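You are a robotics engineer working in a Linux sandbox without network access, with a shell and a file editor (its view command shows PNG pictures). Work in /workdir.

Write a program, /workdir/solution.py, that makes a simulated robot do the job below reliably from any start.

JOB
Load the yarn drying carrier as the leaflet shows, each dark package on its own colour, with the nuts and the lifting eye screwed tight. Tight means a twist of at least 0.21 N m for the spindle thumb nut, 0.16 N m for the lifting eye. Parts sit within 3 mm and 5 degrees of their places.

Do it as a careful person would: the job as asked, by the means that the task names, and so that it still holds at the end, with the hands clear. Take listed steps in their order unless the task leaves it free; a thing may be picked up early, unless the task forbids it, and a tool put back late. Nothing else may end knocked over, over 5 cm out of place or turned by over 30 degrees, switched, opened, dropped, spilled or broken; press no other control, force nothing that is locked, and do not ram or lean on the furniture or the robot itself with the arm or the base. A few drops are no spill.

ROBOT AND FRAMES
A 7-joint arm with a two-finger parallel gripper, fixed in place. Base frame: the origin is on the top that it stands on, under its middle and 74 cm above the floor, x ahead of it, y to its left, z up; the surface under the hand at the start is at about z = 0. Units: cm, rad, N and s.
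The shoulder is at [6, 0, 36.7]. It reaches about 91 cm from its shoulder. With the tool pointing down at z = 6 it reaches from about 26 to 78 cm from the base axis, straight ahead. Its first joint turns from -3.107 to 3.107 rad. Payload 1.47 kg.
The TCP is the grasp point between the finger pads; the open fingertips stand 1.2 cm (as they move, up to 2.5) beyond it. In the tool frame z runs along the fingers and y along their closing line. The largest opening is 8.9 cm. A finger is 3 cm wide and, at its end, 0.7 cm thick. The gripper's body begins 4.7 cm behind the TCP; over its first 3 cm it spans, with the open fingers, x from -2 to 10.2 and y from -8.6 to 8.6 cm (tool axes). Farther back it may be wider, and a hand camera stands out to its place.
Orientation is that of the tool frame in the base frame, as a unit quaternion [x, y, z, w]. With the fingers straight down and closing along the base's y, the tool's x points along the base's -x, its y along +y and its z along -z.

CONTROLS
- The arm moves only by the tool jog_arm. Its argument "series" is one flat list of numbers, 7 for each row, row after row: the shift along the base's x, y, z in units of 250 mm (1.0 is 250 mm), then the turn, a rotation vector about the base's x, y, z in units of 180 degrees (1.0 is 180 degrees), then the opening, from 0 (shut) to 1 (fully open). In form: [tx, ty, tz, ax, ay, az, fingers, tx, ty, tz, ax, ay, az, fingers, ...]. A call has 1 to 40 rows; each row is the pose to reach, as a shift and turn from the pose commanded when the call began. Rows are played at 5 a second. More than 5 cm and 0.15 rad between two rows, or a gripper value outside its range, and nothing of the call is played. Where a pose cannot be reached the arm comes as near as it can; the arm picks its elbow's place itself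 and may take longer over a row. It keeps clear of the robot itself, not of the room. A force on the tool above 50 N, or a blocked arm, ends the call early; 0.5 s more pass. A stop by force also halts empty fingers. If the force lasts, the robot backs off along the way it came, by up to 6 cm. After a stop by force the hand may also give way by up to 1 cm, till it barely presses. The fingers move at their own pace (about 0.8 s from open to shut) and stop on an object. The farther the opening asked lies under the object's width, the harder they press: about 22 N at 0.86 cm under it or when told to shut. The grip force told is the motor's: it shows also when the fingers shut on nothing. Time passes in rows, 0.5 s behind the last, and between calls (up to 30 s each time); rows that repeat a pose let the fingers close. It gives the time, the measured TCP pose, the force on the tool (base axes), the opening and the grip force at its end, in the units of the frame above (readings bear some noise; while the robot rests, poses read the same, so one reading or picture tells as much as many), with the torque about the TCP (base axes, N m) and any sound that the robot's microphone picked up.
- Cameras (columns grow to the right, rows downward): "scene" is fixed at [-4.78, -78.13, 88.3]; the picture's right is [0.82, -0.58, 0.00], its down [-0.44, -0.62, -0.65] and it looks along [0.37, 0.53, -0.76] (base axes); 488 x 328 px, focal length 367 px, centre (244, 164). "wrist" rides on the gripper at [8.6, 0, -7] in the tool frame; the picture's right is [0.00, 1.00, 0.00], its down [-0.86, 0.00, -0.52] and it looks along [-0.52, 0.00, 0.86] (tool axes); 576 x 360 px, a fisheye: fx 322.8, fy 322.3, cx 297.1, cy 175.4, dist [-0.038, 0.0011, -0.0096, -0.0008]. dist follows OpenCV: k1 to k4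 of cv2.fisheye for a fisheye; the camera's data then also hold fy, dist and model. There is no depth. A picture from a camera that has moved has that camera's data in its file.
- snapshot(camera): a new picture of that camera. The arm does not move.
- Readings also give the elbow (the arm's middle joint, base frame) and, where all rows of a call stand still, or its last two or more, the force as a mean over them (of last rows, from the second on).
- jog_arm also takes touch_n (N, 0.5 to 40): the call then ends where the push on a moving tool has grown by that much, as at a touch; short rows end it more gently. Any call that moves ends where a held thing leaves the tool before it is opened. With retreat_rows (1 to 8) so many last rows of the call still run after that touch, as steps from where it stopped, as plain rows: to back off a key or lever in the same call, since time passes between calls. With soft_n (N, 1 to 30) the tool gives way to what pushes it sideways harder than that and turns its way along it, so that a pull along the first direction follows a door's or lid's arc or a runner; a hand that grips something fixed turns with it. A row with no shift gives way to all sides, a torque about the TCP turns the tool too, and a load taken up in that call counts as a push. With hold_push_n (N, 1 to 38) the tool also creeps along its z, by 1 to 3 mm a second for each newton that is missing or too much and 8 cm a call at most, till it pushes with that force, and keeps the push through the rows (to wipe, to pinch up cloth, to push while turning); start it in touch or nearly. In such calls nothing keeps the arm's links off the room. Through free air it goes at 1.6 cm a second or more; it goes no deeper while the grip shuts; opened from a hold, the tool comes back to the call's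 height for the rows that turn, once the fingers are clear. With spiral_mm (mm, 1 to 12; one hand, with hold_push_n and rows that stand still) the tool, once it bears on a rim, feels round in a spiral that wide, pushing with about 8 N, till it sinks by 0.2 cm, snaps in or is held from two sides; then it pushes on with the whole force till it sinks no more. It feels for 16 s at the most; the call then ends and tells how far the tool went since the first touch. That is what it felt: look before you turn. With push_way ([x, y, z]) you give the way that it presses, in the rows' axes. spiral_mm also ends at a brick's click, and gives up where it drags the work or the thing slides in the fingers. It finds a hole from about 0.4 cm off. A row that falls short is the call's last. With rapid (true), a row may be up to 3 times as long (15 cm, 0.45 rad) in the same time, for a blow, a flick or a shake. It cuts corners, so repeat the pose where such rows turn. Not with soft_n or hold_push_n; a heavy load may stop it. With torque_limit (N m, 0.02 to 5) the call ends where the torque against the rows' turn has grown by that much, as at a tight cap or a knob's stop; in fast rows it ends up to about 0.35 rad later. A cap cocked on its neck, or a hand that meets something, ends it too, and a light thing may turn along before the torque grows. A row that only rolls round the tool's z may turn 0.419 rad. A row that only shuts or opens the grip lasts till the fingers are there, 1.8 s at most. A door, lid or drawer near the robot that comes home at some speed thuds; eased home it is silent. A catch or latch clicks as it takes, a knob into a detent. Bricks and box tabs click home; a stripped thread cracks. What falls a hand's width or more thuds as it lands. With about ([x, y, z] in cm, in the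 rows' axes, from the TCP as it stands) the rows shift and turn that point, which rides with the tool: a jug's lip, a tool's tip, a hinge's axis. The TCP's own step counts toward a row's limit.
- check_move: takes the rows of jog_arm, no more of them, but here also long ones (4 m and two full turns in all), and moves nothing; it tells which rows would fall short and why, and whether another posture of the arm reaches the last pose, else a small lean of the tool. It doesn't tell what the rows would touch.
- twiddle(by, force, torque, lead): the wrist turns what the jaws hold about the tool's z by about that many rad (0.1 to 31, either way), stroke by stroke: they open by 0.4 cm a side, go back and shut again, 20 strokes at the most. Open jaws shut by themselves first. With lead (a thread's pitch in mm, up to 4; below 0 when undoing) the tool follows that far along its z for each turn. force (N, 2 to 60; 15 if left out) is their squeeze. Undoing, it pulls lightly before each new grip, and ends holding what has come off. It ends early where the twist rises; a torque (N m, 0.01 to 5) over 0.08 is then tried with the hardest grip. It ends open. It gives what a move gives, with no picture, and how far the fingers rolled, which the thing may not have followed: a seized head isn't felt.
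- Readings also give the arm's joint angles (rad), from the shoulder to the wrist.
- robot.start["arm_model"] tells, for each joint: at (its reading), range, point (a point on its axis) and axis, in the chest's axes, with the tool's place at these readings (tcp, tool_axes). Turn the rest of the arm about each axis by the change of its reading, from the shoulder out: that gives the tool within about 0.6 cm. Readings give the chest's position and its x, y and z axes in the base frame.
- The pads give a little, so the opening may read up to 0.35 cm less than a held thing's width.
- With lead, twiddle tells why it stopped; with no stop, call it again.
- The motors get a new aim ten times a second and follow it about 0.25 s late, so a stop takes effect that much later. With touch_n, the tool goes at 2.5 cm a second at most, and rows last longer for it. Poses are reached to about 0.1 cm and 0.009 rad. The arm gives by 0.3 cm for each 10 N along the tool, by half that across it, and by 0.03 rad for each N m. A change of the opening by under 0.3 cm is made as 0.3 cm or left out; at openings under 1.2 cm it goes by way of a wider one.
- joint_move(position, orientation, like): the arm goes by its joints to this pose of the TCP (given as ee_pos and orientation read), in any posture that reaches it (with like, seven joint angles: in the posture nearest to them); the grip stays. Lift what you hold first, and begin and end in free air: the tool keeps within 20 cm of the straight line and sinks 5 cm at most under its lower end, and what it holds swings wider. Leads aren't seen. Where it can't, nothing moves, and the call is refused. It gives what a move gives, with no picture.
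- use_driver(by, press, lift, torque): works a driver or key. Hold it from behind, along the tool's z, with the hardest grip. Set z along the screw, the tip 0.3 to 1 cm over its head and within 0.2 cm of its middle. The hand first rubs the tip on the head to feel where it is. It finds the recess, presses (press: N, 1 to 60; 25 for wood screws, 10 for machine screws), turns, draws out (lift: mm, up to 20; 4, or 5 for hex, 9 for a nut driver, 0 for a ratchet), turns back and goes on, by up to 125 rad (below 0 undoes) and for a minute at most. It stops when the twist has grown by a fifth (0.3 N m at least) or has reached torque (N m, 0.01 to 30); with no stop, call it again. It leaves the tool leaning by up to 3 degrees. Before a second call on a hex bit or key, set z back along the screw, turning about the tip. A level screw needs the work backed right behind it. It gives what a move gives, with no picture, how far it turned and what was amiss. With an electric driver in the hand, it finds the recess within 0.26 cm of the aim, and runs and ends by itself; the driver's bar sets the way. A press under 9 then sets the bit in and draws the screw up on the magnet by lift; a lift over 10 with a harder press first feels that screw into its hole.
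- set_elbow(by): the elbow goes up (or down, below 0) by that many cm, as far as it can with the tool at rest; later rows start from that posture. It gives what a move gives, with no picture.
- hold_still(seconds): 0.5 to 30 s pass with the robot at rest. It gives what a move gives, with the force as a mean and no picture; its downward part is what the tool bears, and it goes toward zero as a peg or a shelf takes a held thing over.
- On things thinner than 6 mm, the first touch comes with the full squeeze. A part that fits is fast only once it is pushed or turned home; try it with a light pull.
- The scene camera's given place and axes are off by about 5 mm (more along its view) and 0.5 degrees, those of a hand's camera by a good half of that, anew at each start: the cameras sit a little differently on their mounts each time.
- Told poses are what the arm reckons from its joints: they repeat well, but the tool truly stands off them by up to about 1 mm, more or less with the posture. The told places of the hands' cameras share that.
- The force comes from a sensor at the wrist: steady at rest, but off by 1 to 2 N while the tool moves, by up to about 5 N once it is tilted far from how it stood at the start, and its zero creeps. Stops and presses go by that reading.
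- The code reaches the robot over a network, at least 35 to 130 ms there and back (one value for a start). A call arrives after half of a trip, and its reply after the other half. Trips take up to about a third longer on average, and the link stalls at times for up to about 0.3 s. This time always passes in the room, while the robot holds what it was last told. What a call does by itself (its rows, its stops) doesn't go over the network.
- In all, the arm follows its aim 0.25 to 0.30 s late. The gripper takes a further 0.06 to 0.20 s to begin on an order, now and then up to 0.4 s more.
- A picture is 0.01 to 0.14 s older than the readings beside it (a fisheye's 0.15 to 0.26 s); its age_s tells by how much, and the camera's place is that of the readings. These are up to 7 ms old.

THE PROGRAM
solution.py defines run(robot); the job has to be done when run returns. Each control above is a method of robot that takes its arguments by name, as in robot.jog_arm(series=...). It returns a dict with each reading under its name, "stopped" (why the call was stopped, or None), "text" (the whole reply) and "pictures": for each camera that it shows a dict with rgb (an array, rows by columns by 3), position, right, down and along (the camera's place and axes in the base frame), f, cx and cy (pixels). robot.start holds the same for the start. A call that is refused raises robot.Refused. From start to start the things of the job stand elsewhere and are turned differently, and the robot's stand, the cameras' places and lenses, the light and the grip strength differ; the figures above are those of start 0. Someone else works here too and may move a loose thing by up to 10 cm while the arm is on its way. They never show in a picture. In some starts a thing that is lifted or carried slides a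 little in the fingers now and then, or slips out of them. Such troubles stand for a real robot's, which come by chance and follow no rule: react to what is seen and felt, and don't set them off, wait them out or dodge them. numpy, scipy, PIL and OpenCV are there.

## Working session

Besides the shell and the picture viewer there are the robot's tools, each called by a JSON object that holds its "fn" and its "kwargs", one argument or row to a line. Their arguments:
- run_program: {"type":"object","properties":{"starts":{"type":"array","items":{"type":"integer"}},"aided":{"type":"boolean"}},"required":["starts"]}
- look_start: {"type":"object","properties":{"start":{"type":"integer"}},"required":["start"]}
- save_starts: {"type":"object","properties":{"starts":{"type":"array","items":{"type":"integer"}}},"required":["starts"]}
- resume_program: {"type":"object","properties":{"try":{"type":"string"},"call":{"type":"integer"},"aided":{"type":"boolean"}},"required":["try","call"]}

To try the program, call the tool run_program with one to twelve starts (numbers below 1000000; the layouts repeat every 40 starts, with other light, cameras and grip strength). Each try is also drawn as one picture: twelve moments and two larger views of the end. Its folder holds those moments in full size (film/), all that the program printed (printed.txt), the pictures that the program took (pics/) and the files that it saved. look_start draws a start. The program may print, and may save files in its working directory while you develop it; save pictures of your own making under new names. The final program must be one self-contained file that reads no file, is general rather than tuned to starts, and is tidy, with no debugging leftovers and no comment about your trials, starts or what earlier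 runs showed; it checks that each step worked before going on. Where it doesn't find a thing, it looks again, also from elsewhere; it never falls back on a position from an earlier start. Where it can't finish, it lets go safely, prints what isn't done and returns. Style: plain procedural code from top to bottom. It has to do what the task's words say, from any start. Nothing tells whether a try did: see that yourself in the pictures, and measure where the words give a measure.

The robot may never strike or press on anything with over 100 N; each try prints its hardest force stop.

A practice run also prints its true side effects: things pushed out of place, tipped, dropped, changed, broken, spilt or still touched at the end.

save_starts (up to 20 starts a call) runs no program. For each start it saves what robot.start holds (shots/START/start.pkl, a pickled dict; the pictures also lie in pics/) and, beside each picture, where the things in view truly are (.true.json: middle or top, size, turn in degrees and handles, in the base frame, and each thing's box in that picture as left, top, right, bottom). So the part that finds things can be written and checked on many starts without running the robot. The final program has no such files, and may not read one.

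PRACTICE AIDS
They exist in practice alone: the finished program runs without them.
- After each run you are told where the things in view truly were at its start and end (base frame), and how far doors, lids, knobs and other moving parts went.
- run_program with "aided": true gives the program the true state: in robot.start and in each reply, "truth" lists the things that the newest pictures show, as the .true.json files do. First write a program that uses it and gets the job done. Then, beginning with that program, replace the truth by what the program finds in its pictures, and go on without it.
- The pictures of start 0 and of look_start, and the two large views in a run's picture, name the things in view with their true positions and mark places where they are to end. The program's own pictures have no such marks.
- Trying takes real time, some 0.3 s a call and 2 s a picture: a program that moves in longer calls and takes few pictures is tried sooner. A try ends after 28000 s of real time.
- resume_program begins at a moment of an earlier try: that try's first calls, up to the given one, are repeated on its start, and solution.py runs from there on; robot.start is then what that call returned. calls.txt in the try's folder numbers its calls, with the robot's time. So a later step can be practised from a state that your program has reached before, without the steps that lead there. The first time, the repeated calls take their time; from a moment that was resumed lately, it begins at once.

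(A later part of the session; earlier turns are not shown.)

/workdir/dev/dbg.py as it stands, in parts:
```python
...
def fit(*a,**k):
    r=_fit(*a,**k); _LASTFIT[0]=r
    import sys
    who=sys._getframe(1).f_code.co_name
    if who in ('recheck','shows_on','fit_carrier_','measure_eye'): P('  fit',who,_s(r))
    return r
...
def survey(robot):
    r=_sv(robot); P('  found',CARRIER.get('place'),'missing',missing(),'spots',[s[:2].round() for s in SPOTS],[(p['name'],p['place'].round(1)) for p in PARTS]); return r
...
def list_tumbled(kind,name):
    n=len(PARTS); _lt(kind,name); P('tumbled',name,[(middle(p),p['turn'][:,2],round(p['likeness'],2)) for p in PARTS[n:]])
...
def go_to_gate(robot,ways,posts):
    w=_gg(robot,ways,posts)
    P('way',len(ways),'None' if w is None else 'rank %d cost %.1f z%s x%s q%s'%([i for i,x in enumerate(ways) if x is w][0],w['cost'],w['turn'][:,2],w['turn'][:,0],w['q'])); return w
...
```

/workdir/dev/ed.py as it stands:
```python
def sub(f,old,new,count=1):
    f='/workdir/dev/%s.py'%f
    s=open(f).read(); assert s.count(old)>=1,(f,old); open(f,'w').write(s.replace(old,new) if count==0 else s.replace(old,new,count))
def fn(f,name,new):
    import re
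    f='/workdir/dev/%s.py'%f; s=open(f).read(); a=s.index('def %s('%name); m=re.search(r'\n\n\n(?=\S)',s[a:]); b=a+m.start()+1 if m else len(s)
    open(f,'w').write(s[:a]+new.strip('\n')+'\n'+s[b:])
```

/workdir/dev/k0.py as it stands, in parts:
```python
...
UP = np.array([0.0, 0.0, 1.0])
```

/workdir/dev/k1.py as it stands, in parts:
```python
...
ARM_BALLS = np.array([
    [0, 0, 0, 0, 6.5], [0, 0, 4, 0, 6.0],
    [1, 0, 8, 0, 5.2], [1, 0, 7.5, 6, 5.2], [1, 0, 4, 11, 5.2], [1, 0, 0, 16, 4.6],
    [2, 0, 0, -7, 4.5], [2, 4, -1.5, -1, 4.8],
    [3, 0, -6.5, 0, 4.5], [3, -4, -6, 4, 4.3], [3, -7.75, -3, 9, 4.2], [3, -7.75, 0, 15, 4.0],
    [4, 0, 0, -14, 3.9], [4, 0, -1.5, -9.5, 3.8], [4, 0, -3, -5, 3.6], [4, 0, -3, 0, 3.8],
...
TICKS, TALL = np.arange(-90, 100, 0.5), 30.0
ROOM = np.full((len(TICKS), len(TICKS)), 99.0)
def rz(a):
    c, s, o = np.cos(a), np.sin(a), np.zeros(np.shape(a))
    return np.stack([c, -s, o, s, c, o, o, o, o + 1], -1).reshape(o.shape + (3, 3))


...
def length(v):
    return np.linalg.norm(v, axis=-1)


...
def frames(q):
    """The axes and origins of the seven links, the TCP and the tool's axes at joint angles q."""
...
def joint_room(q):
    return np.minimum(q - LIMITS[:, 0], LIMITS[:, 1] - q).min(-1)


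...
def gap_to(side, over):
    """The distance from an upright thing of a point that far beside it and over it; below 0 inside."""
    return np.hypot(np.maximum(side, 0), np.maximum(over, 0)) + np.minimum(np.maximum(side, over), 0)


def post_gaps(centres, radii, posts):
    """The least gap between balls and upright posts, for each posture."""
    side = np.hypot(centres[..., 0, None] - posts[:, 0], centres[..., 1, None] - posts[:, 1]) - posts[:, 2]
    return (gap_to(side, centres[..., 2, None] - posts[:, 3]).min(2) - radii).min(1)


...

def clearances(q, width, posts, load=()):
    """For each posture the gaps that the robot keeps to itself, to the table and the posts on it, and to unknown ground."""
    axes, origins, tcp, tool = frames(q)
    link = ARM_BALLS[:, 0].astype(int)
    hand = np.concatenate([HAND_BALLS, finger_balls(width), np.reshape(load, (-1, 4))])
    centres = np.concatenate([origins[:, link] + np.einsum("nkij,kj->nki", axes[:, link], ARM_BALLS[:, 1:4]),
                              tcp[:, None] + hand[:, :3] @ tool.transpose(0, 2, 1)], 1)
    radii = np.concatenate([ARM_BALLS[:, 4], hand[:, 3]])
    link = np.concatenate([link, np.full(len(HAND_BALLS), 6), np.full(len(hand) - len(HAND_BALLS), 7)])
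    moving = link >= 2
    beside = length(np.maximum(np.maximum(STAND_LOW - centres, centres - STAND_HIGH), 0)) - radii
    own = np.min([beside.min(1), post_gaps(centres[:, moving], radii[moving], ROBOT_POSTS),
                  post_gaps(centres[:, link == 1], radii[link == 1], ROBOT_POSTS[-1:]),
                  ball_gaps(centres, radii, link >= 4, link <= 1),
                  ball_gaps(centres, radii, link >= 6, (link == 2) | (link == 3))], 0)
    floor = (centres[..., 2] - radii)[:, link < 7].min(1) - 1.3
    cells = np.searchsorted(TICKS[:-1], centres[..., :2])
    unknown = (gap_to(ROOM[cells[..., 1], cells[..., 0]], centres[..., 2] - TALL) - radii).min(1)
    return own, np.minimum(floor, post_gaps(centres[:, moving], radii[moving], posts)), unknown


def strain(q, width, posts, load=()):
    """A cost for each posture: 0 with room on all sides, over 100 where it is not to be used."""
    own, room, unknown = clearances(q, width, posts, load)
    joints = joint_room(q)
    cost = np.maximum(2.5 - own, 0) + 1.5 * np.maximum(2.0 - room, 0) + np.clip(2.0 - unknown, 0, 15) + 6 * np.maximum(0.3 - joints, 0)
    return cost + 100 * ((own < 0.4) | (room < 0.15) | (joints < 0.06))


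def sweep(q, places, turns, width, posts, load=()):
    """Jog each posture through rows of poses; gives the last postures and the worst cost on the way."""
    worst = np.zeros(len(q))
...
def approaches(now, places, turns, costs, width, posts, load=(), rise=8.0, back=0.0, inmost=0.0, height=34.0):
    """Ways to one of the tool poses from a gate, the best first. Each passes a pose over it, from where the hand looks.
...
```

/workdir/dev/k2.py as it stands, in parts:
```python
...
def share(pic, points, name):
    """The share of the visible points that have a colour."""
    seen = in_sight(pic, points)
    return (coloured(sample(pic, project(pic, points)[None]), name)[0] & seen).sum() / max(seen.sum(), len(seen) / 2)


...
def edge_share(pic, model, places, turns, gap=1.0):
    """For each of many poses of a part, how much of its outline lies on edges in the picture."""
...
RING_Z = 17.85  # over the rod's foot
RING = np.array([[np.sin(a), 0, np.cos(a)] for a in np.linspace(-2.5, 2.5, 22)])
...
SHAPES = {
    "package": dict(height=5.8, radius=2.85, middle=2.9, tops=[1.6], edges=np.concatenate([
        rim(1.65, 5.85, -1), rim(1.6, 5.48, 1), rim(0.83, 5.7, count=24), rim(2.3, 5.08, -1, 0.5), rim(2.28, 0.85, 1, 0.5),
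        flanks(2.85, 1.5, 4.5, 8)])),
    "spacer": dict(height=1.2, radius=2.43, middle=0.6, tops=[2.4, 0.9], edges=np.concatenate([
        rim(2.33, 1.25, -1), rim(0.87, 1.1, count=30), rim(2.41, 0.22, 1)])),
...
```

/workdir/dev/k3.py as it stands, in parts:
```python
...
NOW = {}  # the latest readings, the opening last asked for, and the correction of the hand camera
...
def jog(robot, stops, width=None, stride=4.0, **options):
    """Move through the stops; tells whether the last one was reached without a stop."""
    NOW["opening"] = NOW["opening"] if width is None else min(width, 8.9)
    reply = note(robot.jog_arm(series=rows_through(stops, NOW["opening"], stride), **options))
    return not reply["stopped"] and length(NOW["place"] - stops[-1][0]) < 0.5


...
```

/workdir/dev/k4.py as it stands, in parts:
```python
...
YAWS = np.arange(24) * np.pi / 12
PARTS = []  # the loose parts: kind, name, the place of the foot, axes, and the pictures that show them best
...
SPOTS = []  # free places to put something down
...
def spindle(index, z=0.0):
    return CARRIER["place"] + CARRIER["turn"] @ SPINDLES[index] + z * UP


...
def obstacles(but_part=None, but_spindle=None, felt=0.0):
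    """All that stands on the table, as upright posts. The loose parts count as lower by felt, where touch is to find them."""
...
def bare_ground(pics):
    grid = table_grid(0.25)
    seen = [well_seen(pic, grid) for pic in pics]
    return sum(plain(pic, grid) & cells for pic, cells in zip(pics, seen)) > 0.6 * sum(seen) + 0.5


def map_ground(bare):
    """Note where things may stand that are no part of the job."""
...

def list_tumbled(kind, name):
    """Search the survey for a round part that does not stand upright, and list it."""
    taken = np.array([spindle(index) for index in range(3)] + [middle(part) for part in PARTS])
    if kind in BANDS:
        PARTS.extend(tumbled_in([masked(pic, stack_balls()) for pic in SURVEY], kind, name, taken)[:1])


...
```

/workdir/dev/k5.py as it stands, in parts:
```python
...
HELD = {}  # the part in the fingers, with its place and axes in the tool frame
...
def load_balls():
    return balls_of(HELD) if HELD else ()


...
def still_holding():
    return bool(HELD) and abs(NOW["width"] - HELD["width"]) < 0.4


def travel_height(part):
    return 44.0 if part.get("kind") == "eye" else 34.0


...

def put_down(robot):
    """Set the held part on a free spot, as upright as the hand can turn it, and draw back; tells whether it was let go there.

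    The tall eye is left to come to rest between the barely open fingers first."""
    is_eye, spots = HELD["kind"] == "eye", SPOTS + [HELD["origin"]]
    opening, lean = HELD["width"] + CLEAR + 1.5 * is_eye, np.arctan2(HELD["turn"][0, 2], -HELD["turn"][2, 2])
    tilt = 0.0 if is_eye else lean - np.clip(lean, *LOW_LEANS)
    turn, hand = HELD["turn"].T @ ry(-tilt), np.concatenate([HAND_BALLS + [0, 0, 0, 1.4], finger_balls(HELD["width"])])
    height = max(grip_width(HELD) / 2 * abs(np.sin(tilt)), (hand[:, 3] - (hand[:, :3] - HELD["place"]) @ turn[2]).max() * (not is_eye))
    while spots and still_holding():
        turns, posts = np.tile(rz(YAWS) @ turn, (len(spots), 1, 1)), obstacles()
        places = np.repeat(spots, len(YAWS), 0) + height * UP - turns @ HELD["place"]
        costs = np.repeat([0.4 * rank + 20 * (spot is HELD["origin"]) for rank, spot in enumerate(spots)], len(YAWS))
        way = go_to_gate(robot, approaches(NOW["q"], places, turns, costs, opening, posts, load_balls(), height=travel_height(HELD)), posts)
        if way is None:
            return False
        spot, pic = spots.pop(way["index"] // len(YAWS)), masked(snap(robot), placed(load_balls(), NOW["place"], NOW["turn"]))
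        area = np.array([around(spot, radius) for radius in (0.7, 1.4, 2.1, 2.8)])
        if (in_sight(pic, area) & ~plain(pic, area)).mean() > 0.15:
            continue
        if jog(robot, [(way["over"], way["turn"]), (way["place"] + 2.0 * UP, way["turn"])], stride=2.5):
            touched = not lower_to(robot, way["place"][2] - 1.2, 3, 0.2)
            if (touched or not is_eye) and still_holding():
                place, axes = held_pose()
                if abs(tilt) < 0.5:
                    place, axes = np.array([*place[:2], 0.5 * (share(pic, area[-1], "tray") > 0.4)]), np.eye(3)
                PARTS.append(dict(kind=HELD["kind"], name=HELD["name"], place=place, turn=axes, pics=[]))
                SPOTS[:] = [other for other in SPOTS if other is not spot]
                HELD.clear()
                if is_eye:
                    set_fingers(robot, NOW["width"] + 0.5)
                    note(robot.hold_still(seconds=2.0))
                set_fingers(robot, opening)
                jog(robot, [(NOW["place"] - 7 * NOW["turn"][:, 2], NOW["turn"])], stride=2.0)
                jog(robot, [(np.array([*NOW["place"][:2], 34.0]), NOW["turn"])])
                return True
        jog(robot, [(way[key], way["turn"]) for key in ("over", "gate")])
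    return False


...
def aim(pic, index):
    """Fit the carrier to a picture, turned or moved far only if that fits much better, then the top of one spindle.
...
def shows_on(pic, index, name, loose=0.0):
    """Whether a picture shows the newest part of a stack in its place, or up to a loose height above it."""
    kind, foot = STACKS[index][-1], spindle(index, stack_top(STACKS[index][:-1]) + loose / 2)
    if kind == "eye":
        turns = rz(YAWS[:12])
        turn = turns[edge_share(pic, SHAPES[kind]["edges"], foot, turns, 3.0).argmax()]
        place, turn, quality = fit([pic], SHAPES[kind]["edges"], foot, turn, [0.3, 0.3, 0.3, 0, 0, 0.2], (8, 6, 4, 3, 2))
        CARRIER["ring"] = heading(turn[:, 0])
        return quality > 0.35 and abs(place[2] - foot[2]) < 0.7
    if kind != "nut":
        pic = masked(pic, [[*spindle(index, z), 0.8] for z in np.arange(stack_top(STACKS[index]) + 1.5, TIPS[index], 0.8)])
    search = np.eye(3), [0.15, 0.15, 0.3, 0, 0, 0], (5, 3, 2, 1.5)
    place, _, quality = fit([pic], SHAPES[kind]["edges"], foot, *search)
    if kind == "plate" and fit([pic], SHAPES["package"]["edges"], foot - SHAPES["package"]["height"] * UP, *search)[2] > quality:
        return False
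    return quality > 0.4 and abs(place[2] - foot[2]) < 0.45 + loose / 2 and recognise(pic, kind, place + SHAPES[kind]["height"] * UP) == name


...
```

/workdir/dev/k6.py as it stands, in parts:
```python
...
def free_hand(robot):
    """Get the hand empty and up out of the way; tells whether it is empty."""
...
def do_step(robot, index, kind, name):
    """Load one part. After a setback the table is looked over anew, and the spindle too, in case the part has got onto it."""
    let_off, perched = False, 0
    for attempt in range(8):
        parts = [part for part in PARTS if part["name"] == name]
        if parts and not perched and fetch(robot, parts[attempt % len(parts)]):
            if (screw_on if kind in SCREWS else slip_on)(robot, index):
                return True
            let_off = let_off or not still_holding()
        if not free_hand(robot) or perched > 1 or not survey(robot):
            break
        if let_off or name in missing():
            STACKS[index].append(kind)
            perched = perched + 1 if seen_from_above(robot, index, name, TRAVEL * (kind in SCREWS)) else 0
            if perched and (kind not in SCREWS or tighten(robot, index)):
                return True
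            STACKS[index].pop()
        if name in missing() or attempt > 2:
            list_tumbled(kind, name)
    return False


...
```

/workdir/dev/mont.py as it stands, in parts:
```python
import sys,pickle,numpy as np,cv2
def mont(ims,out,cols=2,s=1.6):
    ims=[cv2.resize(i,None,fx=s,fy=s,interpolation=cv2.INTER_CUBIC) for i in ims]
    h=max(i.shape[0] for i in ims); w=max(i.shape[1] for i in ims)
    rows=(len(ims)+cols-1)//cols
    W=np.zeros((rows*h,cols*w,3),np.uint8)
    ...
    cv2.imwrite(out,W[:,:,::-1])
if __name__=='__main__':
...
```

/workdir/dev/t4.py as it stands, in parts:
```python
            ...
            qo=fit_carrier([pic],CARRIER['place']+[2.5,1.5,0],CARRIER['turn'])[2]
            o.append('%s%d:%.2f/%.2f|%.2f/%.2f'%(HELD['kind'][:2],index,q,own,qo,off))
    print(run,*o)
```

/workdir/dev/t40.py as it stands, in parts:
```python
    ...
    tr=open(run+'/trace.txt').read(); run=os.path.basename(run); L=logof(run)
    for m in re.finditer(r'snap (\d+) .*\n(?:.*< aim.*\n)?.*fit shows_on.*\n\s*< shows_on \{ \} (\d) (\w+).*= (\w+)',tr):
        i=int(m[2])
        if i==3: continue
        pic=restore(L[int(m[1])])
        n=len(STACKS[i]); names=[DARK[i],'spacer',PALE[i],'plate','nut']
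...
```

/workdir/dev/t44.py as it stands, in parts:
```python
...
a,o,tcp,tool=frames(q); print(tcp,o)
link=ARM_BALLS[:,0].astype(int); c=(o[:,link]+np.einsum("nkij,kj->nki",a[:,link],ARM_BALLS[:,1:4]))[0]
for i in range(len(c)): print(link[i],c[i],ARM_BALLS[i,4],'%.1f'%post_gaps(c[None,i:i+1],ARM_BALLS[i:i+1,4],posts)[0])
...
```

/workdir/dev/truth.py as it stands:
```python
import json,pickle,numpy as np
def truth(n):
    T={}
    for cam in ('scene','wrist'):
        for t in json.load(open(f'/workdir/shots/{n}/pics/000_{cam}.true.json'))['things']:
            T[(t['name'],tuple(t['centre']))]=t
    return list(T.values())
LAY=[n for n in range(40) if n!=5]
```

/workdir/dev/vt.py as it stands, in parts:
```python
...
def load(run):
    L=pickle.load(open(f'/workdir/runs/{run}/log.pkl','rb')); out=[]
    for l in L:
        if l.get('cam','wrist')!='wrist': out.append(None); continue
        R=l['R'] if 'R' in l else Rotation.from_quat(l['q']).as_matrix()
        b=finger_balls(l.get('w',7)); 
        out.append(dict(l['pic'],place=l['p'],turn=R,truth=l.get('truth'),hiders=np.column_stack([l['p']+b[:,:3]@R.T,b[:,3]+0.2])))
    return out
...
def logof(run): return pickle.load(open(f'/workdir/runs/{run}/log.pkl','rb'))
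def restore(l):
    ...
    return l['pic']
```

View /workdir/runs/037_start95/film.png

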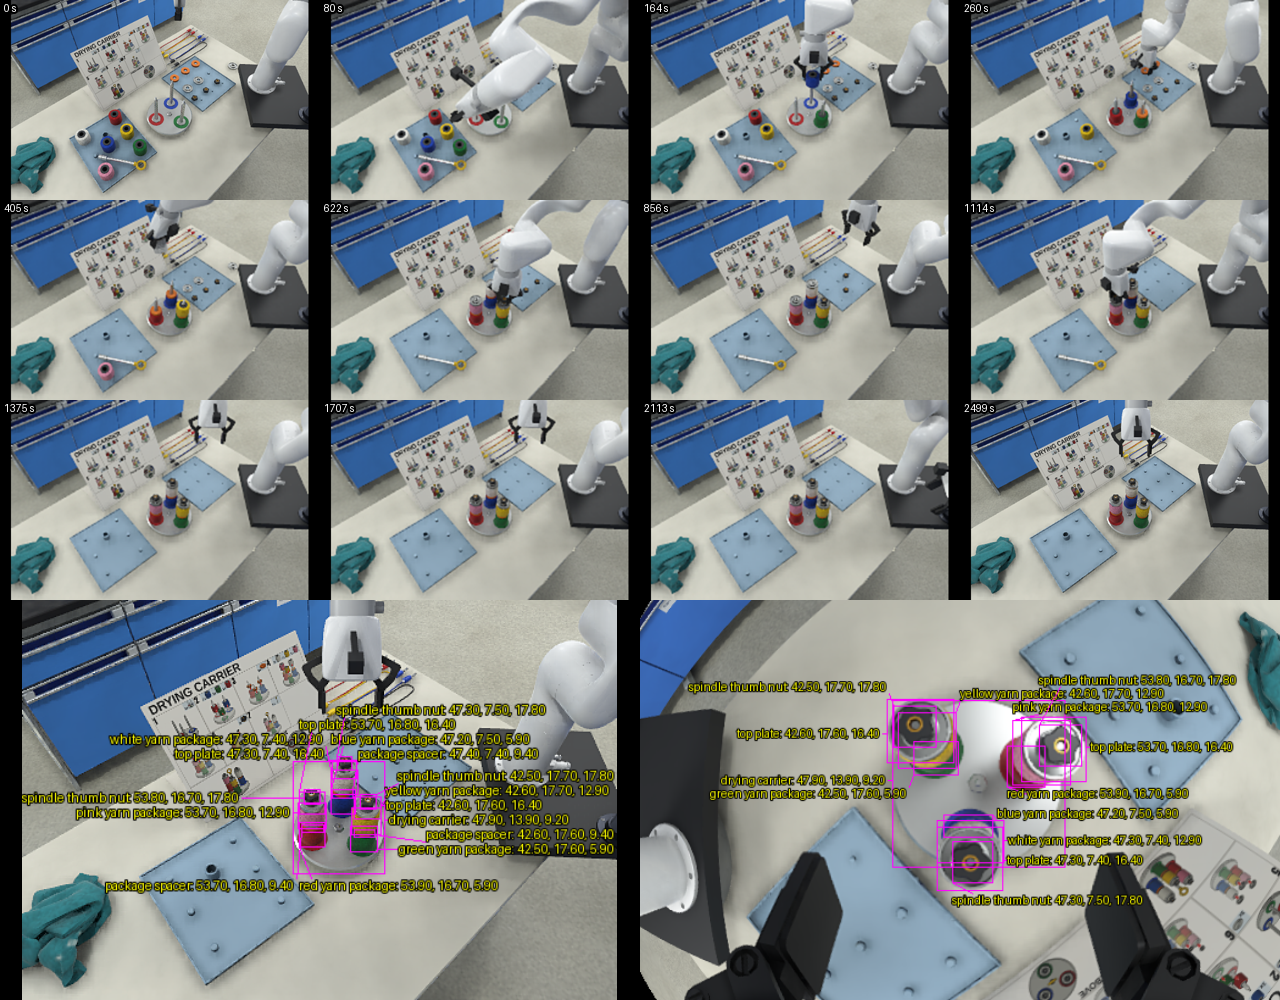

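View /workdir/pics/m.png

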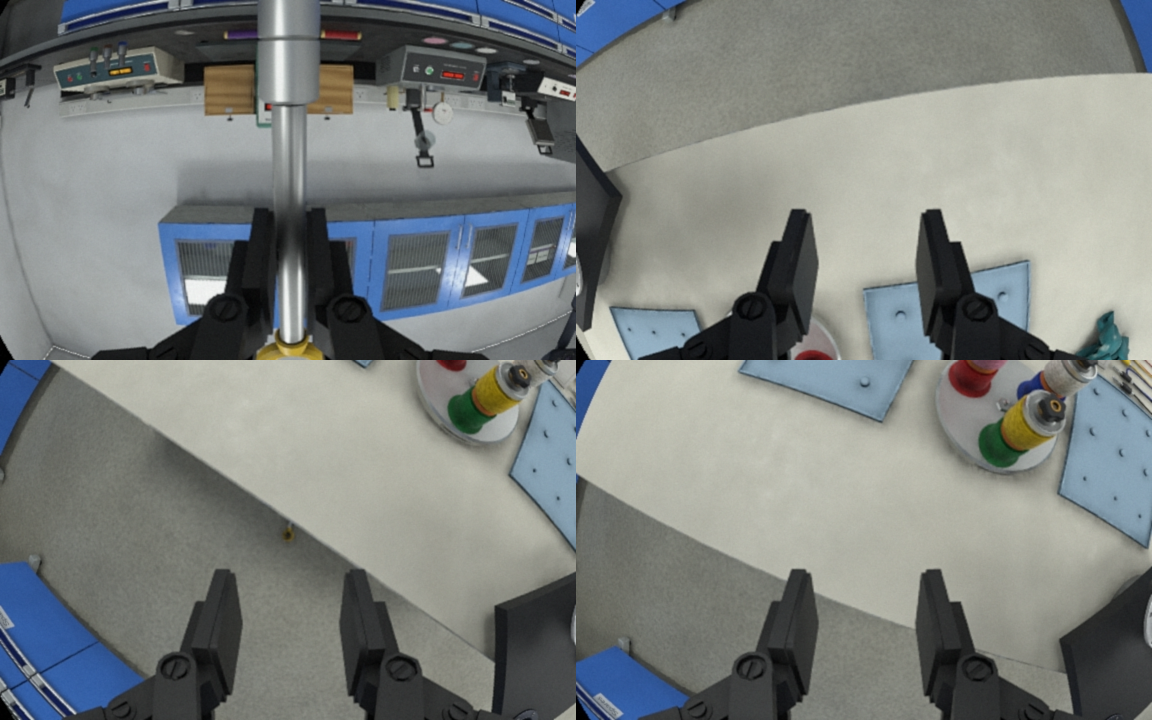

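```bash
cd /workdir; for s in 80 100; do n=$(grep -n "< screw_on  = False" runs/037_start$s/trace.txt | cut -d: -f1); for k in $n; do echo "== $s $k"; sed -n "$((k-22)),$((k+6))p" runs/037_start$s/trace.txt | grep -v "snap\|held" | cut -c1-190; done; done
```

```text
== 80 655
      fit measure_eye ([0.01 0.14 1.15], z[-0.01  0.01 -1.  ], 0.54)
    < measure_eye  = True
    < aim { } 3 = [ 26.71 -17.79  -0.  ]
      fit measure_eye ([0.01 0.15 1.16], z[-0.02  0.   -1.  ], 0.56)
    < measure_eye  = True
    < aim { } 3 = [ 26.72 -17.82  -0.  ]
   < hover  = True
   #831 jog_arm touch_=3,soft_n=1.5 p [ 26.73 -17.61  23.18] w 1.0 F [-0.3, -0.3, -1.6] T [0.07, -0.1, 0.0] q7 -0.3 STOP row 7: the force on the tool changed by as much a  
   #832 jog_arm touch_=3,soft_n=1.5 p [ 26.65 -17.67  22.8 ] w 1.0 F [-0.8, -0.4, -2.5] T [0.02, -0.13, -0.03] q7 -0.3 STOP row 4: the force on the tool changed by as much a  
   #833 jog_arm touch_=3,soft_n=1.5 p [ 26.64 -17.67  22.8 ] w 1.0 F [-0.6, 0.0, -2.3] T [0.04, -0.13, -0.02] q7 -0.3 STOP row 3: the force on the tool changed by as much a  
   #835 jog_arm torque=0.12,soft_n=2,hold_p=4 p [ 26.66 -17.69  22.75] w 1.0 F [0.2, -1.3, 0.9] T [0.01, -0.08, 0.0] q7 1.8   
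   #836 jog_arm touch_=6.5 p [ 26.66 -17.68  22.75] w 1.0 F [0.7, -1.5, -2.5] T [-0.03, -0.15, -0.03] q7 1.8 STOP row 5: the force on the tool changed by as much a  
   #837 jog_arm touch_=3,soft_n=1.5 p [ 26.66 -17.68  22.75] w 1.0 F [0.7, -1.2, -1.6] T [-0.02, -0.09, -0.02] q7 1.8 STOP row 3: the force on the tool changed by as much a  
   < thread_takes -1.60 = True
   > tighten 3 t=1306
    > come_over 3 22.90 5.60 3.90 t=1308
     way 70 None
    < come_over  = False
   < tighten  = False
  < screw_on  = False
  > free_hand  t=1308
  < free_hand  = True
  > survey  t=1325
== 100 458
   #425 jog_arm touch_=5 p [23.41 -8.44  3.32] w 4.44 F [-0.4, -0.7, 0.5] T [0.13, -0.08, -0.01] q7 0.1   
   < reach_down 3.10 0.60 = True
   < shut_on {nut [23.12 -8.7   0.5 ]} = True
   #427 jog_arm touch_=15 p [23.38 -8.46  6.29] w 3.04 F [-0.4, -0.9, 0.2] T [0.15, -0.07, 0.01] q7 -0.3   
  < take  = True
  > screw_on 0 t=719
   > hover 0 17.00 t=719
    way 147 rank 0 cost 0.3 z[ 0.05 -0.19 -0.98] x[-0.25  0.95 -0.2 ] q[ 0.22 -0.19  0.39  2.64 -0.17  0.76 -1.1 ]
    < aim { } 0 = [35.37 16.08 -0.  ]
   < hover  = True
   #437 jog_arm touch_=3,soft_n=1.5 p [35.16 16.42 20.58] w 3.0 F [-0.6, -0.9, 1.1] T [0.12, -0.16, 0.02] q7 -1.1 STOP row 8: the force on the tool changed by as much a  
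   #438 jog_arm touch_=3,soft_n=1.5 p [35.16 16.42 20.58] w 3.0 F [-0.6, -0.8, 1.3] T [0.12, -0.14, 0.0] q7 -1.1 STOP row 2: the force on the tool changed by as much a  
   #439 jog_arm spiral=3,hold_p=4 p [34.91 16.56 20.71] w 3.0 F [-3.0, -0.7, -0.4] T [0.11, 0.0, 0.01] q7 -1.1  {'the tool went since the first touch': [-0.23, 0.12, 0.14]} 
   < feel_in 0 3 = False
   #440 jog_arm spiral=4,hold_p=4 p [34.81 16.55 20.53] w 3.0 F [-6.3, 7.6, 2.7] T [0.33, 0.08, 0.02] q7 -1.1  {'the tool went since the first touch': [-0.11, -0.03, 0.0]} 
   < feel_in 0 4 = False
   #441 jog_arm spiral=5,hold_p=4 p [34.76 16.72 20.54] w 3.0 F [-12.0, -3.6, 9.5] T [0.07, 0.31, -0.04] q7 -1.1  {'the tool went since the first touch': [-0.05, 0.18, 0.01]} 
   < feel_in 0 5 = False
   #442 jog_arm soft_n=1.5 p [35.99 17.16 22.44] w 3.0 F [-0.5, -0.8, 0.2] T [0.14, -0.06, 0.03] q7 -1.1   
  < screw_on  = False
  > free_hand  t=785
   > put_down  t=786
    way 128 rank 0 cost 0.4 z[ 0.1  -0.17 -0.98] x[-0.49  0.85 -0.2 ] q[ 1.08  0.46  0.01  2.48 -0.52  0.35 -0.5 ]
    #450 jog_arm touch_=3 p [23.09 31.84  3.29] w 3.0 F [-0.5, -0.5, 0.6] T [0.12, -0.03, 0.03] q7 -0.5 STOP row 11: the force on the tool changed by as much   
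    #451 jog_arm touch_=3 p [23.09 31.83  3.29] w 3.0 F [-0.5, -1.0, 0.9] T [0.11, -0.03, 0.01] q7 -0.5 STOP row 3: the force on the tool changed by as much a  
== 100 758
   < eye_in  = {eye [ 7.19 35.95 -0.13]}
  < inspect_eye  = True
  > take {eye [ 7.19 35.95 -0.13]} t=1684
   way 85 rank 0 cost 3.1 z[ 0.  0. -1.] x[-0.51 -0.86 -0.  ] q[ 1.16 -0.13  0.38  2.62  0.08  0.64 -2.7 ]
   < recheck { } {eye [ 7.19 35.95 -0.13]} = True
   #1018 jog_arm touch_=5 p [ 7.15 36.02 18.86] w 3.64 F [-1.1, -1.2, -0.1] T [0.18, -0.14, 0.04] q7 -2.7   
   < reach_down 1.10 0.25 = True
   < shut_on {eye [ 7.19 35.95 -0.13]} = True
   #1020 jog_arm touch_=15 p [ 7.19 36.   21.93] w 1.0 F [-0.9, -1.3, -2.4] T [0.22, -0.11, 0.03] q7 -2.7   
  < take  = True
  > screw_on 3 t=1717
   > hover 3 3.00 t=1717
    way 122 rank 0 cost 0.3 z[ 0. -0. -1.] x[-0.87  0.5  -0.  ] q[ 0.31 -0.39  0.01  2.76  0.01  0.77 -2.3 ]
      fit measure_eye ([0.03 0.12 1.04], z[-0. -0. -1.], 0.48)
    < measure_eye  = True
    < aim { } 3 = None
   < hover  = False
  < screw_on  = False
  > free_hand  t=1726
   > put_down  t=1727
    way 122 rank 0 cost 0.3 z[ 0.  0. -1.] x[-0.97 -0.26 -0.  ] q[ 1.43  0.02 -0.32  2.46  0.01  0.67 -2.3 ]
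    #1037 jog_arm touch_=3 p [24.04 36.49 19.35] w 1.0 F [-0.9, -1.3, -2.2] T [0.22, -0.12, 0.02] q7 -2.3 STOP row 11: the force on the tool changed by as much   
    #1038 jog_arm touch_=3 p [24.02 36.49 19.35] w 1.0 F [-0.8, -1.2, -2.2] T [0.2, -0.1, 0.02] q7 -2.3 STOP row 3: the force on the tool changed by as much a  
```

```bash
cd /workdir; grep -nE "< aim|found|> do_step" runs/037_start100/trace.txt | cut -c1-75 | awk 'NR>20' | tr -s ' ' | tr '\n' '|' | cut -c1-2600; echo; sed -n 425,436p runs/037_start100/trace.txt | cut -c1-170;  sed -n 440,448p runs/037_start100/trace.txt | cut -c1-170; grep -n -B3 -A12 "shows_on { } 3 eye 0.80 = True" runs/037_start95/trace.txt | cut -c1-150 | head -24
```

```text
314: < aim { } 0 = [35.35 16.11 -0. ]|325: > do_step 1 plate plate t=476|363: found [35.3 9.54 -0. ] missing [] spots [array([24., 32.]), arra|381: < aim { } 1 = [29.57 6.31 -0. ]|392: > do_step 2 plate plate t=640|410: < aim { } 2 = [40.96 6.29 0. ]|421: > do_step 0 nut nut t=679|447: < aim { } 0 = [35.37 16.08 -0. ]|484: found [35.16 9.73 -0. ] missing [] spots [array([ 34., -14.]), ar|501: < aim { } 0 = [35.06 16.2 0. ]|547: > do_step 1 nut nut t=1122|564: < aim { } 1 = [29.43 6.53 -0. ]|605: > do_step 2 nut nut t=1291|622: < aim { } 2 = [40.77 6.75 0. ]|663: > do_step 3 eye eye t=1443|710: found [35.06 9.8 -0. ] missing [] spots [array([24., 40.]), arra|728: REFUSED joint_move [-0.24 -0.49 0.84 2.44 1.34 2.12 -2.34] [-1.2|756: < aim { } 3 = None|782: found [37.26 9.05 -0. ] missing [] spots [array([ 34., -14.]), ar|806: < aim { } 3 = [37.39 8.98 -0. ]|811: < aim { } 3 = [37.35 8.99 -0. ]|816: < aim { } 3 = [37.29 8.98 -0. ]|

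     fit recheck ([23.03 -8.54  1.35], z[-0.  0.  1.], 0.68)
   < recheck { } {nut [23.03 -8.41  0.5 ]} = True
   #408 jog_arm touch_=5 p [23.03 -9.43  4.04] w 4.44 F [-0.4, -0.9, 2.6] T [0.04, -0.05, -0.02] q7 0.3 STOP row 8: the force on the tool changed by as much a  
   #409 jog_arm touch_=5 p [23.   -9.43  4.04] w 4.44 F [-0.7, -1.0, 2.3] T [0.07, -0.05, -0.04] q7 0.3 STOP row 2: the force on the tool changed by as much a  
   #412 jog_arm touch_=5 p [23.04 -9.34  4.11] w 3.64 F [-0.7, -0.7, 0.9] T [0.09, -0.09, -0.05] q7 0.3 STOP row 3: the force on the tool changed by as much a  
   #413 jog_arm touch_=5 p [23.05 -9.35  4.11] w 3.64 F [-0.8, -1.3, 1.0] T [0.08, -0.08, -0.03] q7 0.3 STOP row 3: the force on the tool changed by as much a  
   < reach_down 3.10 0.60 = False
   way 59 rank 0 cost 7.1 z[-0.14 -0.14 -0.98] x[ 0.69  0.69 -0.2 ] q[ 0.25  0.36 -0.75  2.96 -1.16 -0.06 -0.1 ]
   snap 63 [25.88 -9.46 11.31]
     fit recheck ([23.12 -8.7   1.35], z[-0.  0.  1.], 0.69)
   < recheck { } {nut [23.03 -8.54  0.5 ]} = True
   #425 jog_arm touch_=5 p [23.41 -8.44  3.32] w 4.44 F [-0.4, -0.7, 0.5] T [0.13, -0.08, -0.01] q7 0.1   
  < take  = True
  > screw_on 0 t=719
   > hover 0 17.00 t=719
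    way 147 rank 0 cost 0.3 z[ 0.05 -0.19 -0.98] x[-0.25  0.95 -0.2 ] q[ 0.22 -0.19  0.39  2.64 -0.17  0.76 -1.1 ]
    snap 64 [36.17 13.07 23.13]
    < measure_held { } = True
      held [0.17 0.   2.83] [-0.2  -0.   -0.98] -> [0.04 0.14 2.83] [-0.2   0.   -0.98]
    < aim { } 0 = [35.37 16.08 -0.  ]
   < hover  = True
737-   snap 134 [44.24 17.3  34.55]
738-   < aim { } 3 = [47.93 13.87 -0.  ]
739-     fit shows_on ([47.84 13.86  3.35], z[-0. -0.  1.], 0.35)
740:   < shows_on { } 3 eye 0.80 = True
741-  < seen_from_above  = True
742-  > tighten 3 t=1547
743-   > come_over 3 22.90 5.60 3.90 t=1549
744-    way 56 rank 0 cost 0.6 z[-0.  0. -1.] x[ 0.96 -0.29 -0.  ] q[-0.75  0.09  1.08  2.29 -0.11  0.81  0.7 ]
745-    #1013 jog_arm touch_=8 p [47.95 13.85 22.86] w 5.55 F [0.4, 0.9, 0.6] T [-0.14, 0.04, 0.0] q7 0.7   
746-   < come_over  = True
747-   > run_down eye t=1556
748-   < run_down  = False
749-   > seated 3 eye t=1559
750-    snap 135 [44.65 14.84 28.88]
751-      fit shows_on ([47.95 13.96  2.85], z[-0. -0.  1.], 0.35)
752-    < shows_on { } 3 eye = True
--
931-   snap 235 [44.23 17.26 34.54]
932-   < aim { } 3 = [47.92 13.87 -0.  ]
933-     fit shows_on ([47.84 13.94  3.39], z[-0. -0.  1.], 0.35)
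934:   < shows_on { } 3 eye 0.80 = True
935-  < seen_from_above  = True
936-  > tighten 3 t=2150
937-   > come_over 3 22.90 5.60 3.90 t=2151
```

```bash
cd /workdir; sed -n '663,690p;710,740p' runs/037_start100/trace.txt | grep -v "snap" | cut -c1-200; grep -h -B1 "shows_on { } 3 eye" runs/03[137]_start*/trace.txt | grep -v 95 | grep -o "[0-9.]*)$" | sort | tr '\n' ' '
```

```text
 > do_step 3 eye eye t=1443
  > inspect_eye {eye [27.92 42.1   1.26]} t=1443
   < eye_in  = {eye [27.98 41.95  1.2 ]}
  < inspect_eye  = True
  > take {eye [27.98 41.95  1.2 ]} t=1458
   way 82 rank 0 cost 5.6 z[ 0.27  0.18 -0.95] x[0.78 0.53 0.32] q[ 1.92  0.62 -0.67  2.64 -0.51 -0.28  1.3 ]
   < recheck { } {eye [27.98 41.95  1.2 ]} = True
   #890 jog_arm touch_=5 p [19.83 36.45  3.45] w 2.4 F [-0.6, -0.8, 0.1] T [0.13, -0.06, 0.05] q7 1.3   
   < reach_down 1.10 0.25 = True
   < shut_on {eye [27.98 41.95  1.2 ]} = True
   #892 jog_arm touch_=15 p [19.94 36.39  6.5 ] w 1.2 F [-0.7, -0.8, -2.4] T [0.15, -0.11, 0.04] q7 1.3   
  < take  = True
  > put_down  t=1478
   way 126 rank 0 cost 1.4 z[ 0.26 -0.91 -0.34] x[-0.09  0.32 -0.94] q[ 1.43  0.99 -0.06  1.53 -0.41  1.78 -0.3 ]
   #902 jog_arm touch_=3 p [23.42 33.47  9.98] w 1.2 F [-0.3, -1.0, 0.2] T [0.09, 0.03, 0.11] q7 -0.3 STOP row 13: the force on the tool changed by as much   
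   #903 jog_arm touch_=3 p [23.42 33.48  9.98] w 1.2 F [-0.4, -1.0, 0.4] T [0.08, 0.03, 0.12] q7 -0.3 STOP row 3: the force on the tool changed by as much a  
  < put_down  = True
  > inspect_eye {eye [23.97 31.48  0.  ]} t=1503
    found [35.06  9.8  -0.  ] missing [] spots [array([24., 40.]), array([59.,  0.]), array([ 34., -14.]), array([ 8., 32.]), array([ 52., -10.]), array([ 32., -38.])] [('eye', array([23.7, 32.6,  1.5
  > inspect_eye {eye [23.67 32.6   1.46]} t=1581
   < eye_in  = {eye [23.68 32.56  1.46]}
  < inspect_eye  = True
  > take {eye [23.68 32.56  1.46]} t=1606
   way 94 rank 0 cost 3.3 z[-0.03  0.08 -1.  ] x[ 0.29 -0.95 -0.09] q[ 0.66  0.36  0.21  2.76  0.03 -0.01  2.1 ]
   < recheck { } {eye [23.68 32.56  1.46]} = True
   #973 jog_arm touch_=5 p [25.73 25.96  4.22] w 2.4 F [-0.7, -0.9, -0.1] T [0.16, -0.08, 0.02] q7 2.2   
   < reach_down 1.10 0.25 = True
   < shut_on {eye [23.68 32.56  1.46]} = True
   #975 jog_arm touch_=15 p [25.67 25.97  7.18] w 1.2 F [-0.7, -1.0, -2.4] T [0.26, -0.06, 0.02] q7 2.2   
  < take  = True
  > put_down  t=1625
   REFUSED joint_move [-0.24 -0.49  0.84  2.44  1.34  2.12 -2.34] [-1.21  0.67  2.16  2.53  0.88  1.26 -1.99] it found no way there; nothing moved
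   way 110 rank 0 cost 2.3 z[-0.88  0.43 -0.2 ] x[-0.18  0.09  0.98] q[-0.09  1.11  0.78  2.38  0.62  0.77 -2.7 ]
   #990 jog_arm touch_=3 p [ 8.68 35.11  7.14] w 1.2 F [-0.8, -1.2, 0.4] T [0.02, -0.06, -0.18] q7 -2.7 STOP row 13: the force on the tool changed by as much   
   #991 jog_arm touch_=3 p [ 8.69 35.12  7.14] w 1.2 F [-1.0, -1.5, 0.5] T [0.0, -0.04, -0.17] q7 -2.7 STOP row 3: the force on the tool changed by as much a  
  < put_down  = True
  > inspect_eye {eye [ 6.9  35.98  0.  ]} t=1661
   < eye_in  = {eye [ 7.19 35.95 -0.13]}
  < inspect_eye  = True
  > take {eye [ 7.19 35.95 -0.13]} t=1684
0.22) 0.22) 0.25) 0.26) 0.27) 0.27) 0.27) 0.27) 0.27) 0.28) 0.28) 0.28) 0.29) 0.29) 0.30) 0.30) 0.31) 0.31) 0.31) 0.31) 0.31) 0.31) 0.32) 0.32) 0.33) 0.34) 0.34) 0.34) 0.35) 0.35) 0.35) 0.35) 0.36) 0.36) 0.37) 0.37) 0.37) 0.38) 0.38) 0.38) 0.40) 0.43) 0.45) 0.49) 0.51) 0.51) 0.52) 0.53) 0.54) 0.54) 0.54) 0.54) 0.55) 0.55) 0.56) 0.57) 0.59) 0.60) 0.60) 0.61) 0.63) 0.64) 0.64) 0.65) 0.68) 0.68) 0.69) 
```

```bash
cd /workdir; cat > dev/t45.py <<'EOF'
from vt import *
import glob,re
L=logof('037_start100'); restore([l for l in L if l['t']<1660][-1])
q=np.array([[-0.09,1.11,0.78,2.38,0.62,0.77,-2.7]]); posts=obstacles()[:8]
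a,o,tcp,tool=frames(q); print(tcp,posts[2:8:2,:2].tolist())
link=ARM_BALLS[:,0].astype(int); c=(o[:,link]+np.einsum("nkij,kj->nki",a[:,link],ARM_BALLS[:,1:4]))[0]
print([(int(link[i]),round(post_gaps(c[None,i:i+1],ARM_BALLS[i:i+1,4],posts)[0],1)) for i in range(10,20)],c[15],c[17])
out={True:[],False:[]}
for run in sorted(glob.glob('/workdir/runs/03[137]_*')):
    if not os.path.exists(run+'/log.pkl'): continue
    tr=open(run+'/trace.txt').read(); run=os.path.basename(run); L=None
    for m in re.finditer(r'snap (\d+) .*\n(?:.*< aim.*\n)?.*fit shows_on.*\n\s*< shows_on \{ \} 3 eye.*= (\w+)',tr):
        L=L or logof(run); pic=restore(L[int(m[1])])
        if 'aim' in m[0]: aim(pic,3)
        foot=spindle(3,3.0+0.4*('0.80' in m[0])); turns=rz(YAWS[:12]); E=SHAPES['eye']['edges']
        turn=turns[edge_share(pic,E,foot,turns,3.0).argmax()]
        place,turn,qq=fit([pic],E,foot,turn,[0.3,0.3,0.3,0,0,0.2],(8,6,4,3,2))
        ring=place+RING_Z*UP+1.61*RING@turn.T
        print(run[-2:],'A' if 'aim' in m[0] else 'S','%.2f/%.2f'%(qq,share(pic,ring,'yellow')),end='; ')
EOF
python3 dev/t45.py
```

```text
[[ 8.79 35.31  7.36]] [[34.89664631454591, 16.29571743335289], [29.513038026304816, 6.408009822674806], [40.76784814641858, 6.689522086112408]]
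[(3, np.float64(13.6)), (3, np.float64(11.3)), (4, np.float64(7.2)), (4, np.float64(3.6)), (4, np.float64(1.9)), (4, np.float64(2.2)), (5, np.float64(3.8)), (5, np.float64(3.2)), (5, np.float64(2.4)), (5, np.float64(6.4))] [26.89 19.84 17.85] [29.73 24.89 16.22]
64 S 0.54/1.00; 65 S 0.53/1.00; 73 S 0.49/1.00; 76 S 0.57/1.00; 74 S 0.65/1.00; 75 S 0.29/0.50; 75 A 0.69/1.00; 77 S 0.55/1.00; 78 S 0.56/1.00; 79 S 0.43/1.00; 81 S 0.51/1.00; 83 S 0.47/0.95; 84 S 0.59/1.00; 86 S 0.68/1.00; 88 S 0.52/1.00; 90 S 0.54/1.00; 00 S 0.60/1.00; 01 A 0.30/0.00; 01 A 0.31/0.00; 01 S 0.64/1.00; 02 S 0.45/1.00; 80 A 0.68/1.00; 80 S 0.61/1.00; 91 S 0.63/1.00; 92 S 0.51/0.91; 93 S 0.55/1.00; 94 S 0.54/1.00; 95 A 0.32/0.00; 95 A 0.34/0.00; 95 A 0.27/0.00; 95 A 0.35/0.00; 95 S 0.35/0.50; 95 A 0.27/0.00; 95 A 0.31/0.00; 95 A 0.28/0.00; 95 A 0.33/0.00; 95 A 0.30/0.00; 95 A 0.27/0.00; 95 A 0.31/0.00; 95 A 0.31/0.00; 95 A 0.31/0.00; 95 A 0.35/0.00; 95 S 0.19/0.00; 95 A 0.35/0.00; 95 A 0.31/0.00; 95 A 0.29/0.00; 95 A 0.38/0.00; 95 S 0.26/0.00; 95 A 0.27/0.00; 95 A 0.40/0.00; 95 A 0.27/0.00; 95 A 0.36/0.00; 95 S 0.22/0.00; 95 A 0.34/0.00; 95 A 0.35/0.00; 95 A 0.27/0.00; 95 A 0.38/0.00; 95 A 0.36/0.00; 95 S 0.23/0.00; 95 A 0.32/0.00; 95 A 0.28/0.00; 95 A 0.28/0.00; 95 A 0.38/0.00; 95 S 0.22/0.00; 95 A 0.28/0.00; 95 A 0.34/0.00; 95 A 0.25/0.00; 95 A 0.37/0.00; 95 S 0.37/0.55; 95 A 0.37/0.00; 96 S 0.64/1.00; 97 S 0.60/1.00; 98 S 0.54/1.00; 
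```

```bash
cd /workdir/dev; mkdir -p old/v37; cp k*.py old/v37/; cat > /tmp/p.py <<'EOF'
from ed import *
sub('k1','''    """For each posture the gaps that the robot keeps to itself, to the table and the posts on it, and to unknown ground."""''',
'''    """For each posture the gaps that the robot keeps to itself, to the table and its posts, and to unknown ground.

    The last gap is that of the arm alone to the posts."""''')
sub('k1','''    moving = link >= 2
''','''    moving, arm = link >= 2, (link >= 2) & (link < 6)
''')
sub('k1','''    return own, np.minimum(floor, post_gaps(centres[:, moving], radii[moving], posts)), unknown
''','''    room = np.minimum(floor, post_gaps(centres[:, link >= 6], radii[link >= 6], posts))
    return own, room, unknown, post_gaps(centres[:, arm], radii[arm], posts)
''')
fn('k1','strain','''
def strain(q, width, posts, load=()):
    """A cost for each posture: 0 with room on all sides, over 100 where it is not to be used.

    The arm needs more room than the hand, as the robot picks the elbow's place itself."""
    own, room, unknown, arm = clearances(q, width, posts, load)
    joints = joint_room(q)
    cost = np.maximum(2.5 - own, 0) + 1.5 * np.maximum(2.0 - room, 0) + 2 * np.maximum(4.5 - arm, 0) + np.clip(2.0 - unknown, 0, 15)
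    return cost + 6 * np.maximum(0.3 - joints, 0) + 100 * ((own < 0.4) | (room < 0.15) | (arm < 1.0) | (joints < 0.06))
''')
sub('k1','''    cells = np.searchsorted(TICKS[:-1], centres[..., :2])
    unknown = (gap_to(ROOM[cells[..., 1], cells[..., 0]], centres[..., 2] - TALL) - radii).min(1)
''','''    unknown = (gap_to(room_at(centres), centres[..., 2] - TALL) - radii).min(1)
''')
sub('k1','''def clearances(''','''def room_at(points):
    cells = np.searchsorted(TICKS[:-1], points[..., :2])
    return ROOM[cells[..., 1], cells[..., 0]]


def clearances(''')
sub('k5','''def put_down(robot):''','''def way_out(places, turns):
    """The places that lead the hand off a part that it has let go: back along the fingers, then up."""
    return [places - back * turns[..., 2] + up * UP for back, up in ((3.5, 0), (7, 0), (7, 4), (7, 8), (7, 12))]


def easy_out_first(ways, opening, posts):
    """The ways in a new order, which favours those from whose end the arm has room to draw back."""
    if not ways:
        return ways
    q, places, turns = (np.array([way[key] for way in ways]) for key in ("q", "place", "turn"))
    steps = way_out(places, turns)
    return [ways[i] for i in np.argsort([way["cost"] for way in ways] + sweep(q, steps, [turns] * len(steps), opening, posts)[1])]


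def put_down(robot):''')
sub('k5','''    The tall eye is left to come to rest between the barely open fingers first."""''','''    The tall eye is stood well inside the bare table, and left to come to rest between the barely open fingers first."""''')
sub('k5','''        costs = np.repeat([0.4 * rank + 20 * (spot is HELD["origin"]) for rank, spot in enumerate(spots)], len(YAWS))
        way = go_to_gate(robot, approaches(NOW["q"], places, turns, costs, opening, posts, load_balls(), height=travel_height(HELD)), posts)
''','''        costs = [0.4 * rank + 20 * (spot is HELD["origin"]) + 0.4 * is_eye * max(18 - room_at(spot), 0) for rank, spot in enumerate(spots)]
        ways = approaches(NOW["q"], places, turns, np.repeat(costs, len(YAWS)), opening, posts, load_balls(), height=travel_height(HELD))
        way = go_to_gate(robot, easy_out_first(ways, opening, posts), posts)
''')
sub('k5','''            if (touched or not is_eye) and still_holding():
''','''            if (not is_eye or touched and length((NOW["place"] - way["place"])[:2]) < 0.6) and still_holding():
''')
sub('k5','''                jog(robot, [(NOW["place"] - 7 * NOW["turn"][:, 2], NOW["turn"])], stride=2.0)
''','''                jog(robot, [(way_out(NOW["place"], NOW["turn"])[1], NOW["turn"])], stride=2.0)
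''')
sub('k5','''        return quality > 0.35 and abs(place[2] - foot[2]) < 0.7
''','''        return quality > 0.35 and abs(place[2] - foot[2]) < 0.7 and share(pic, place + RING_Z * UP + 1.61 * RING @ turn.T, "yellow") > 0.75
''')
sub('k6','''    let_off, perched = False, 0
''','''    let_off, perched, unseen = False, 0, 0
''')
sub('k6','''        if not free_hand(robot) or perched > 1 or not survey(robot):''','''        if not free_hand(robot) or perched > 1 or unseen > 2 or not survey(robot):''')
sub('k6','''            list_tumbled(kind, name)
''','''            list_tumbled(kind, name)
        unseen = 0 if any(part["name"] == name for part in PARTS) else unseen + 1
''')
EOF
PYTHONPATH=. python3 /tmp/p.py; cd ..; cat > dev/t46.py <<'EOF'
from vt import *
import glob,re,collections
res=collections.defaultdict(list)
for run in sorted(glob.glob('/workdir/runs/03[137]_*')):
    if not os.path.exists(run+'/log.pkl'): continue
    lines=open(run+'/trace.txt').read().split('\n'); run=os.path.basename(run); L=logof(run); last=None
    for i,ln in enumerate(lines):
        m=re.match(r'\s*> (take|hover|put_down|come_over) (\S+)',ln)
        if m: last=m[1]+(m[2] if m[1]=='take' else '')
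        m=re.match(r'\s*way \d+ rank \d+ cost (\S+).* q\[(.*)\]',ln)
        if m:
            s=next((re.search(r'snap (\d+)',x) for x in lines[i:] if 'snap' in x),None)
            if not s: continue
            restore(L[int(s[1])]); q=np.array([[float(x) for x in m[2].split()]])
            g=clearances(q,4,obstacles())[3][0]; res[last].append(g)
            if g<3: print(run,last,round(g,1),m[1])
for k,v in res.items(): print(k,len(v),np.sort(v)[:5])
EOF
python3 dev/t46.py
```

```text
031_start67 take{nut 2.5 10.8
033_start78 take{eye 2.0 1.6
037_start100 take{eye 1.9 2.3
037_start95 take{eye 1.3 2.2
take{green 39 [4.63 5.43 5.87 7.27 7.75]
hover 580 [ 5.38  9.61  9.85 11.2  11.23]
take{blue 36 [4.8  5.42 5.48 5.48 5.56]
take{red 36 [4.18 4.22 4.41 5.54 5.65]
take{spacer 114 [8.13 8.14 8.28 8.56 8.69]
take{yellow 35 [4.61 4.68 4.68 5.45 5.5 ]
take{white 36 [5.16 5.21 5.58 5.59 5.6 ]
take{pink 39 [6.76 7.44 7.56 9.84 9.92]
take{plate 117 [4.59 5.54 6.15 6.23 6.51]
take{nut 127 [2.53 3.74 3.81 4.04 4.37]
come_over 142 [15.29 15.32 15.36 15.38 15.39]
take{eye 95 [1.32 1.87 1.96 3.4  5.17]
```

```bash
cd /workdir; cat > dev/t47.py <<'EOF'
from vt import *
import vt,glob,re
for run in sorted(glob.glob('/workdir/runs/03[37]_*')):
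    lines=open(run+'/trace.txt').read().split('\n'); run=os.path.basename(run); L=None
    for i,ln in enumerate(lines):
        if re.match(r'\s*> put_down',ln):
            s=next((re.search(r'snap (\d+)',x) for x in lines[i:] if 'snap' in x),None); L=L or logof(run); l=L[int(s[1])]
            if l['held'].get('kind')!='eye': continue
            k=next(j for j,x in enumerate(L) if x['held'] or x['p'][2]<25); restore(L[k]); map_ground(bare_ground([x['pic'] for x in L[:k]]))
            restore(l); SPOTS[:]=l['spots']; NOW['q']=np.array([0.6,0.3,0,1.8,0,1,0.]); NOW['width']=HELD['width']
            old=next(x for x in lines[i:] if 'way ' in x); 
            def g(robot,ways,posts):
                w=ways[0]; st=way_out(w['place'][None],w['turn'][None]); q,worst=sweep(w['q'][None],st,[w['turn'][None]]*5,4,posts)
                sp=(SPOTS+[HELD['origin']])[w['index']//24]
                print(run[-3:],'rooms',[(int(s[0]),int(s[1]),int(room_at(s))) for s in SPOTS],'->',sp[:2],'cost %.1f out %.1f arm %.1f'%(w['cost'],worst[0],clearances(w['q'][None],4,posts)[3][0]),'old',old.split()[5]); return None
            vt.go_to_gate=g; put_down(None)
EOF
time python3 dev/t47.py
```

```text
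t75 rooms [(7, 37, 12), (5, 46, 5), (-1, 39, 4), (8, 37, 12), (4, 45, 5), (-1, 35, 5)] -> [ 7.5 37.5] cost 2.8 out 0.0 arm 11.3 old 1.1
t78 rooms [(20, 51, 15), (7, 56, 2), (7, 39, 11), (7, 48, 7), (-1, 41, 4), (40, -30, 6)] -> [ 7.5 39.5] cost 4.3 out 0.0 arm 13.2 old 1.6
t79 rooms [(8, 38, 13), (25, 47, 14), (10, 47, 9), (8, 37, 13), (9, 28, 9), (9, 46, 8)] -> [ 8.5 38. ] cost 2.7 out 0.0 arm 7.7 old 1.0
t79 rooms [(8, 28, 9), (21, 42, 19), (9, 46, 8), (27, 41, 21), (8, 28, 9), (34, -8, 14)] -> [ 8.5 28. ] cost 4.2 out 0.0 arm 8.6 old 3.3
t81 rooms [(8, 44, 9), (24, 42, 20), (8, 34, 6), (8, 44, 9), (8, 32, 5), (25, 42, 20)] -> [ 8.  44.5] cost 4.2 out 0.0 arm 12.0 old 1.0Traceback (most recent call last):
  File "/workdir/dev/t47.py", line 7, in <module>
    s=next((re.search(r'snap (\d+)',x) for x in lines[i:] if 'snap' in x),None); L=L or logof(run); l=L[int(s[1])]
                                                                                                            ~^^^
TypeError: 'NoneType' object is not subscriptable

real	0m5.762s
user	0m6.515s
sys	0m0.435s
```

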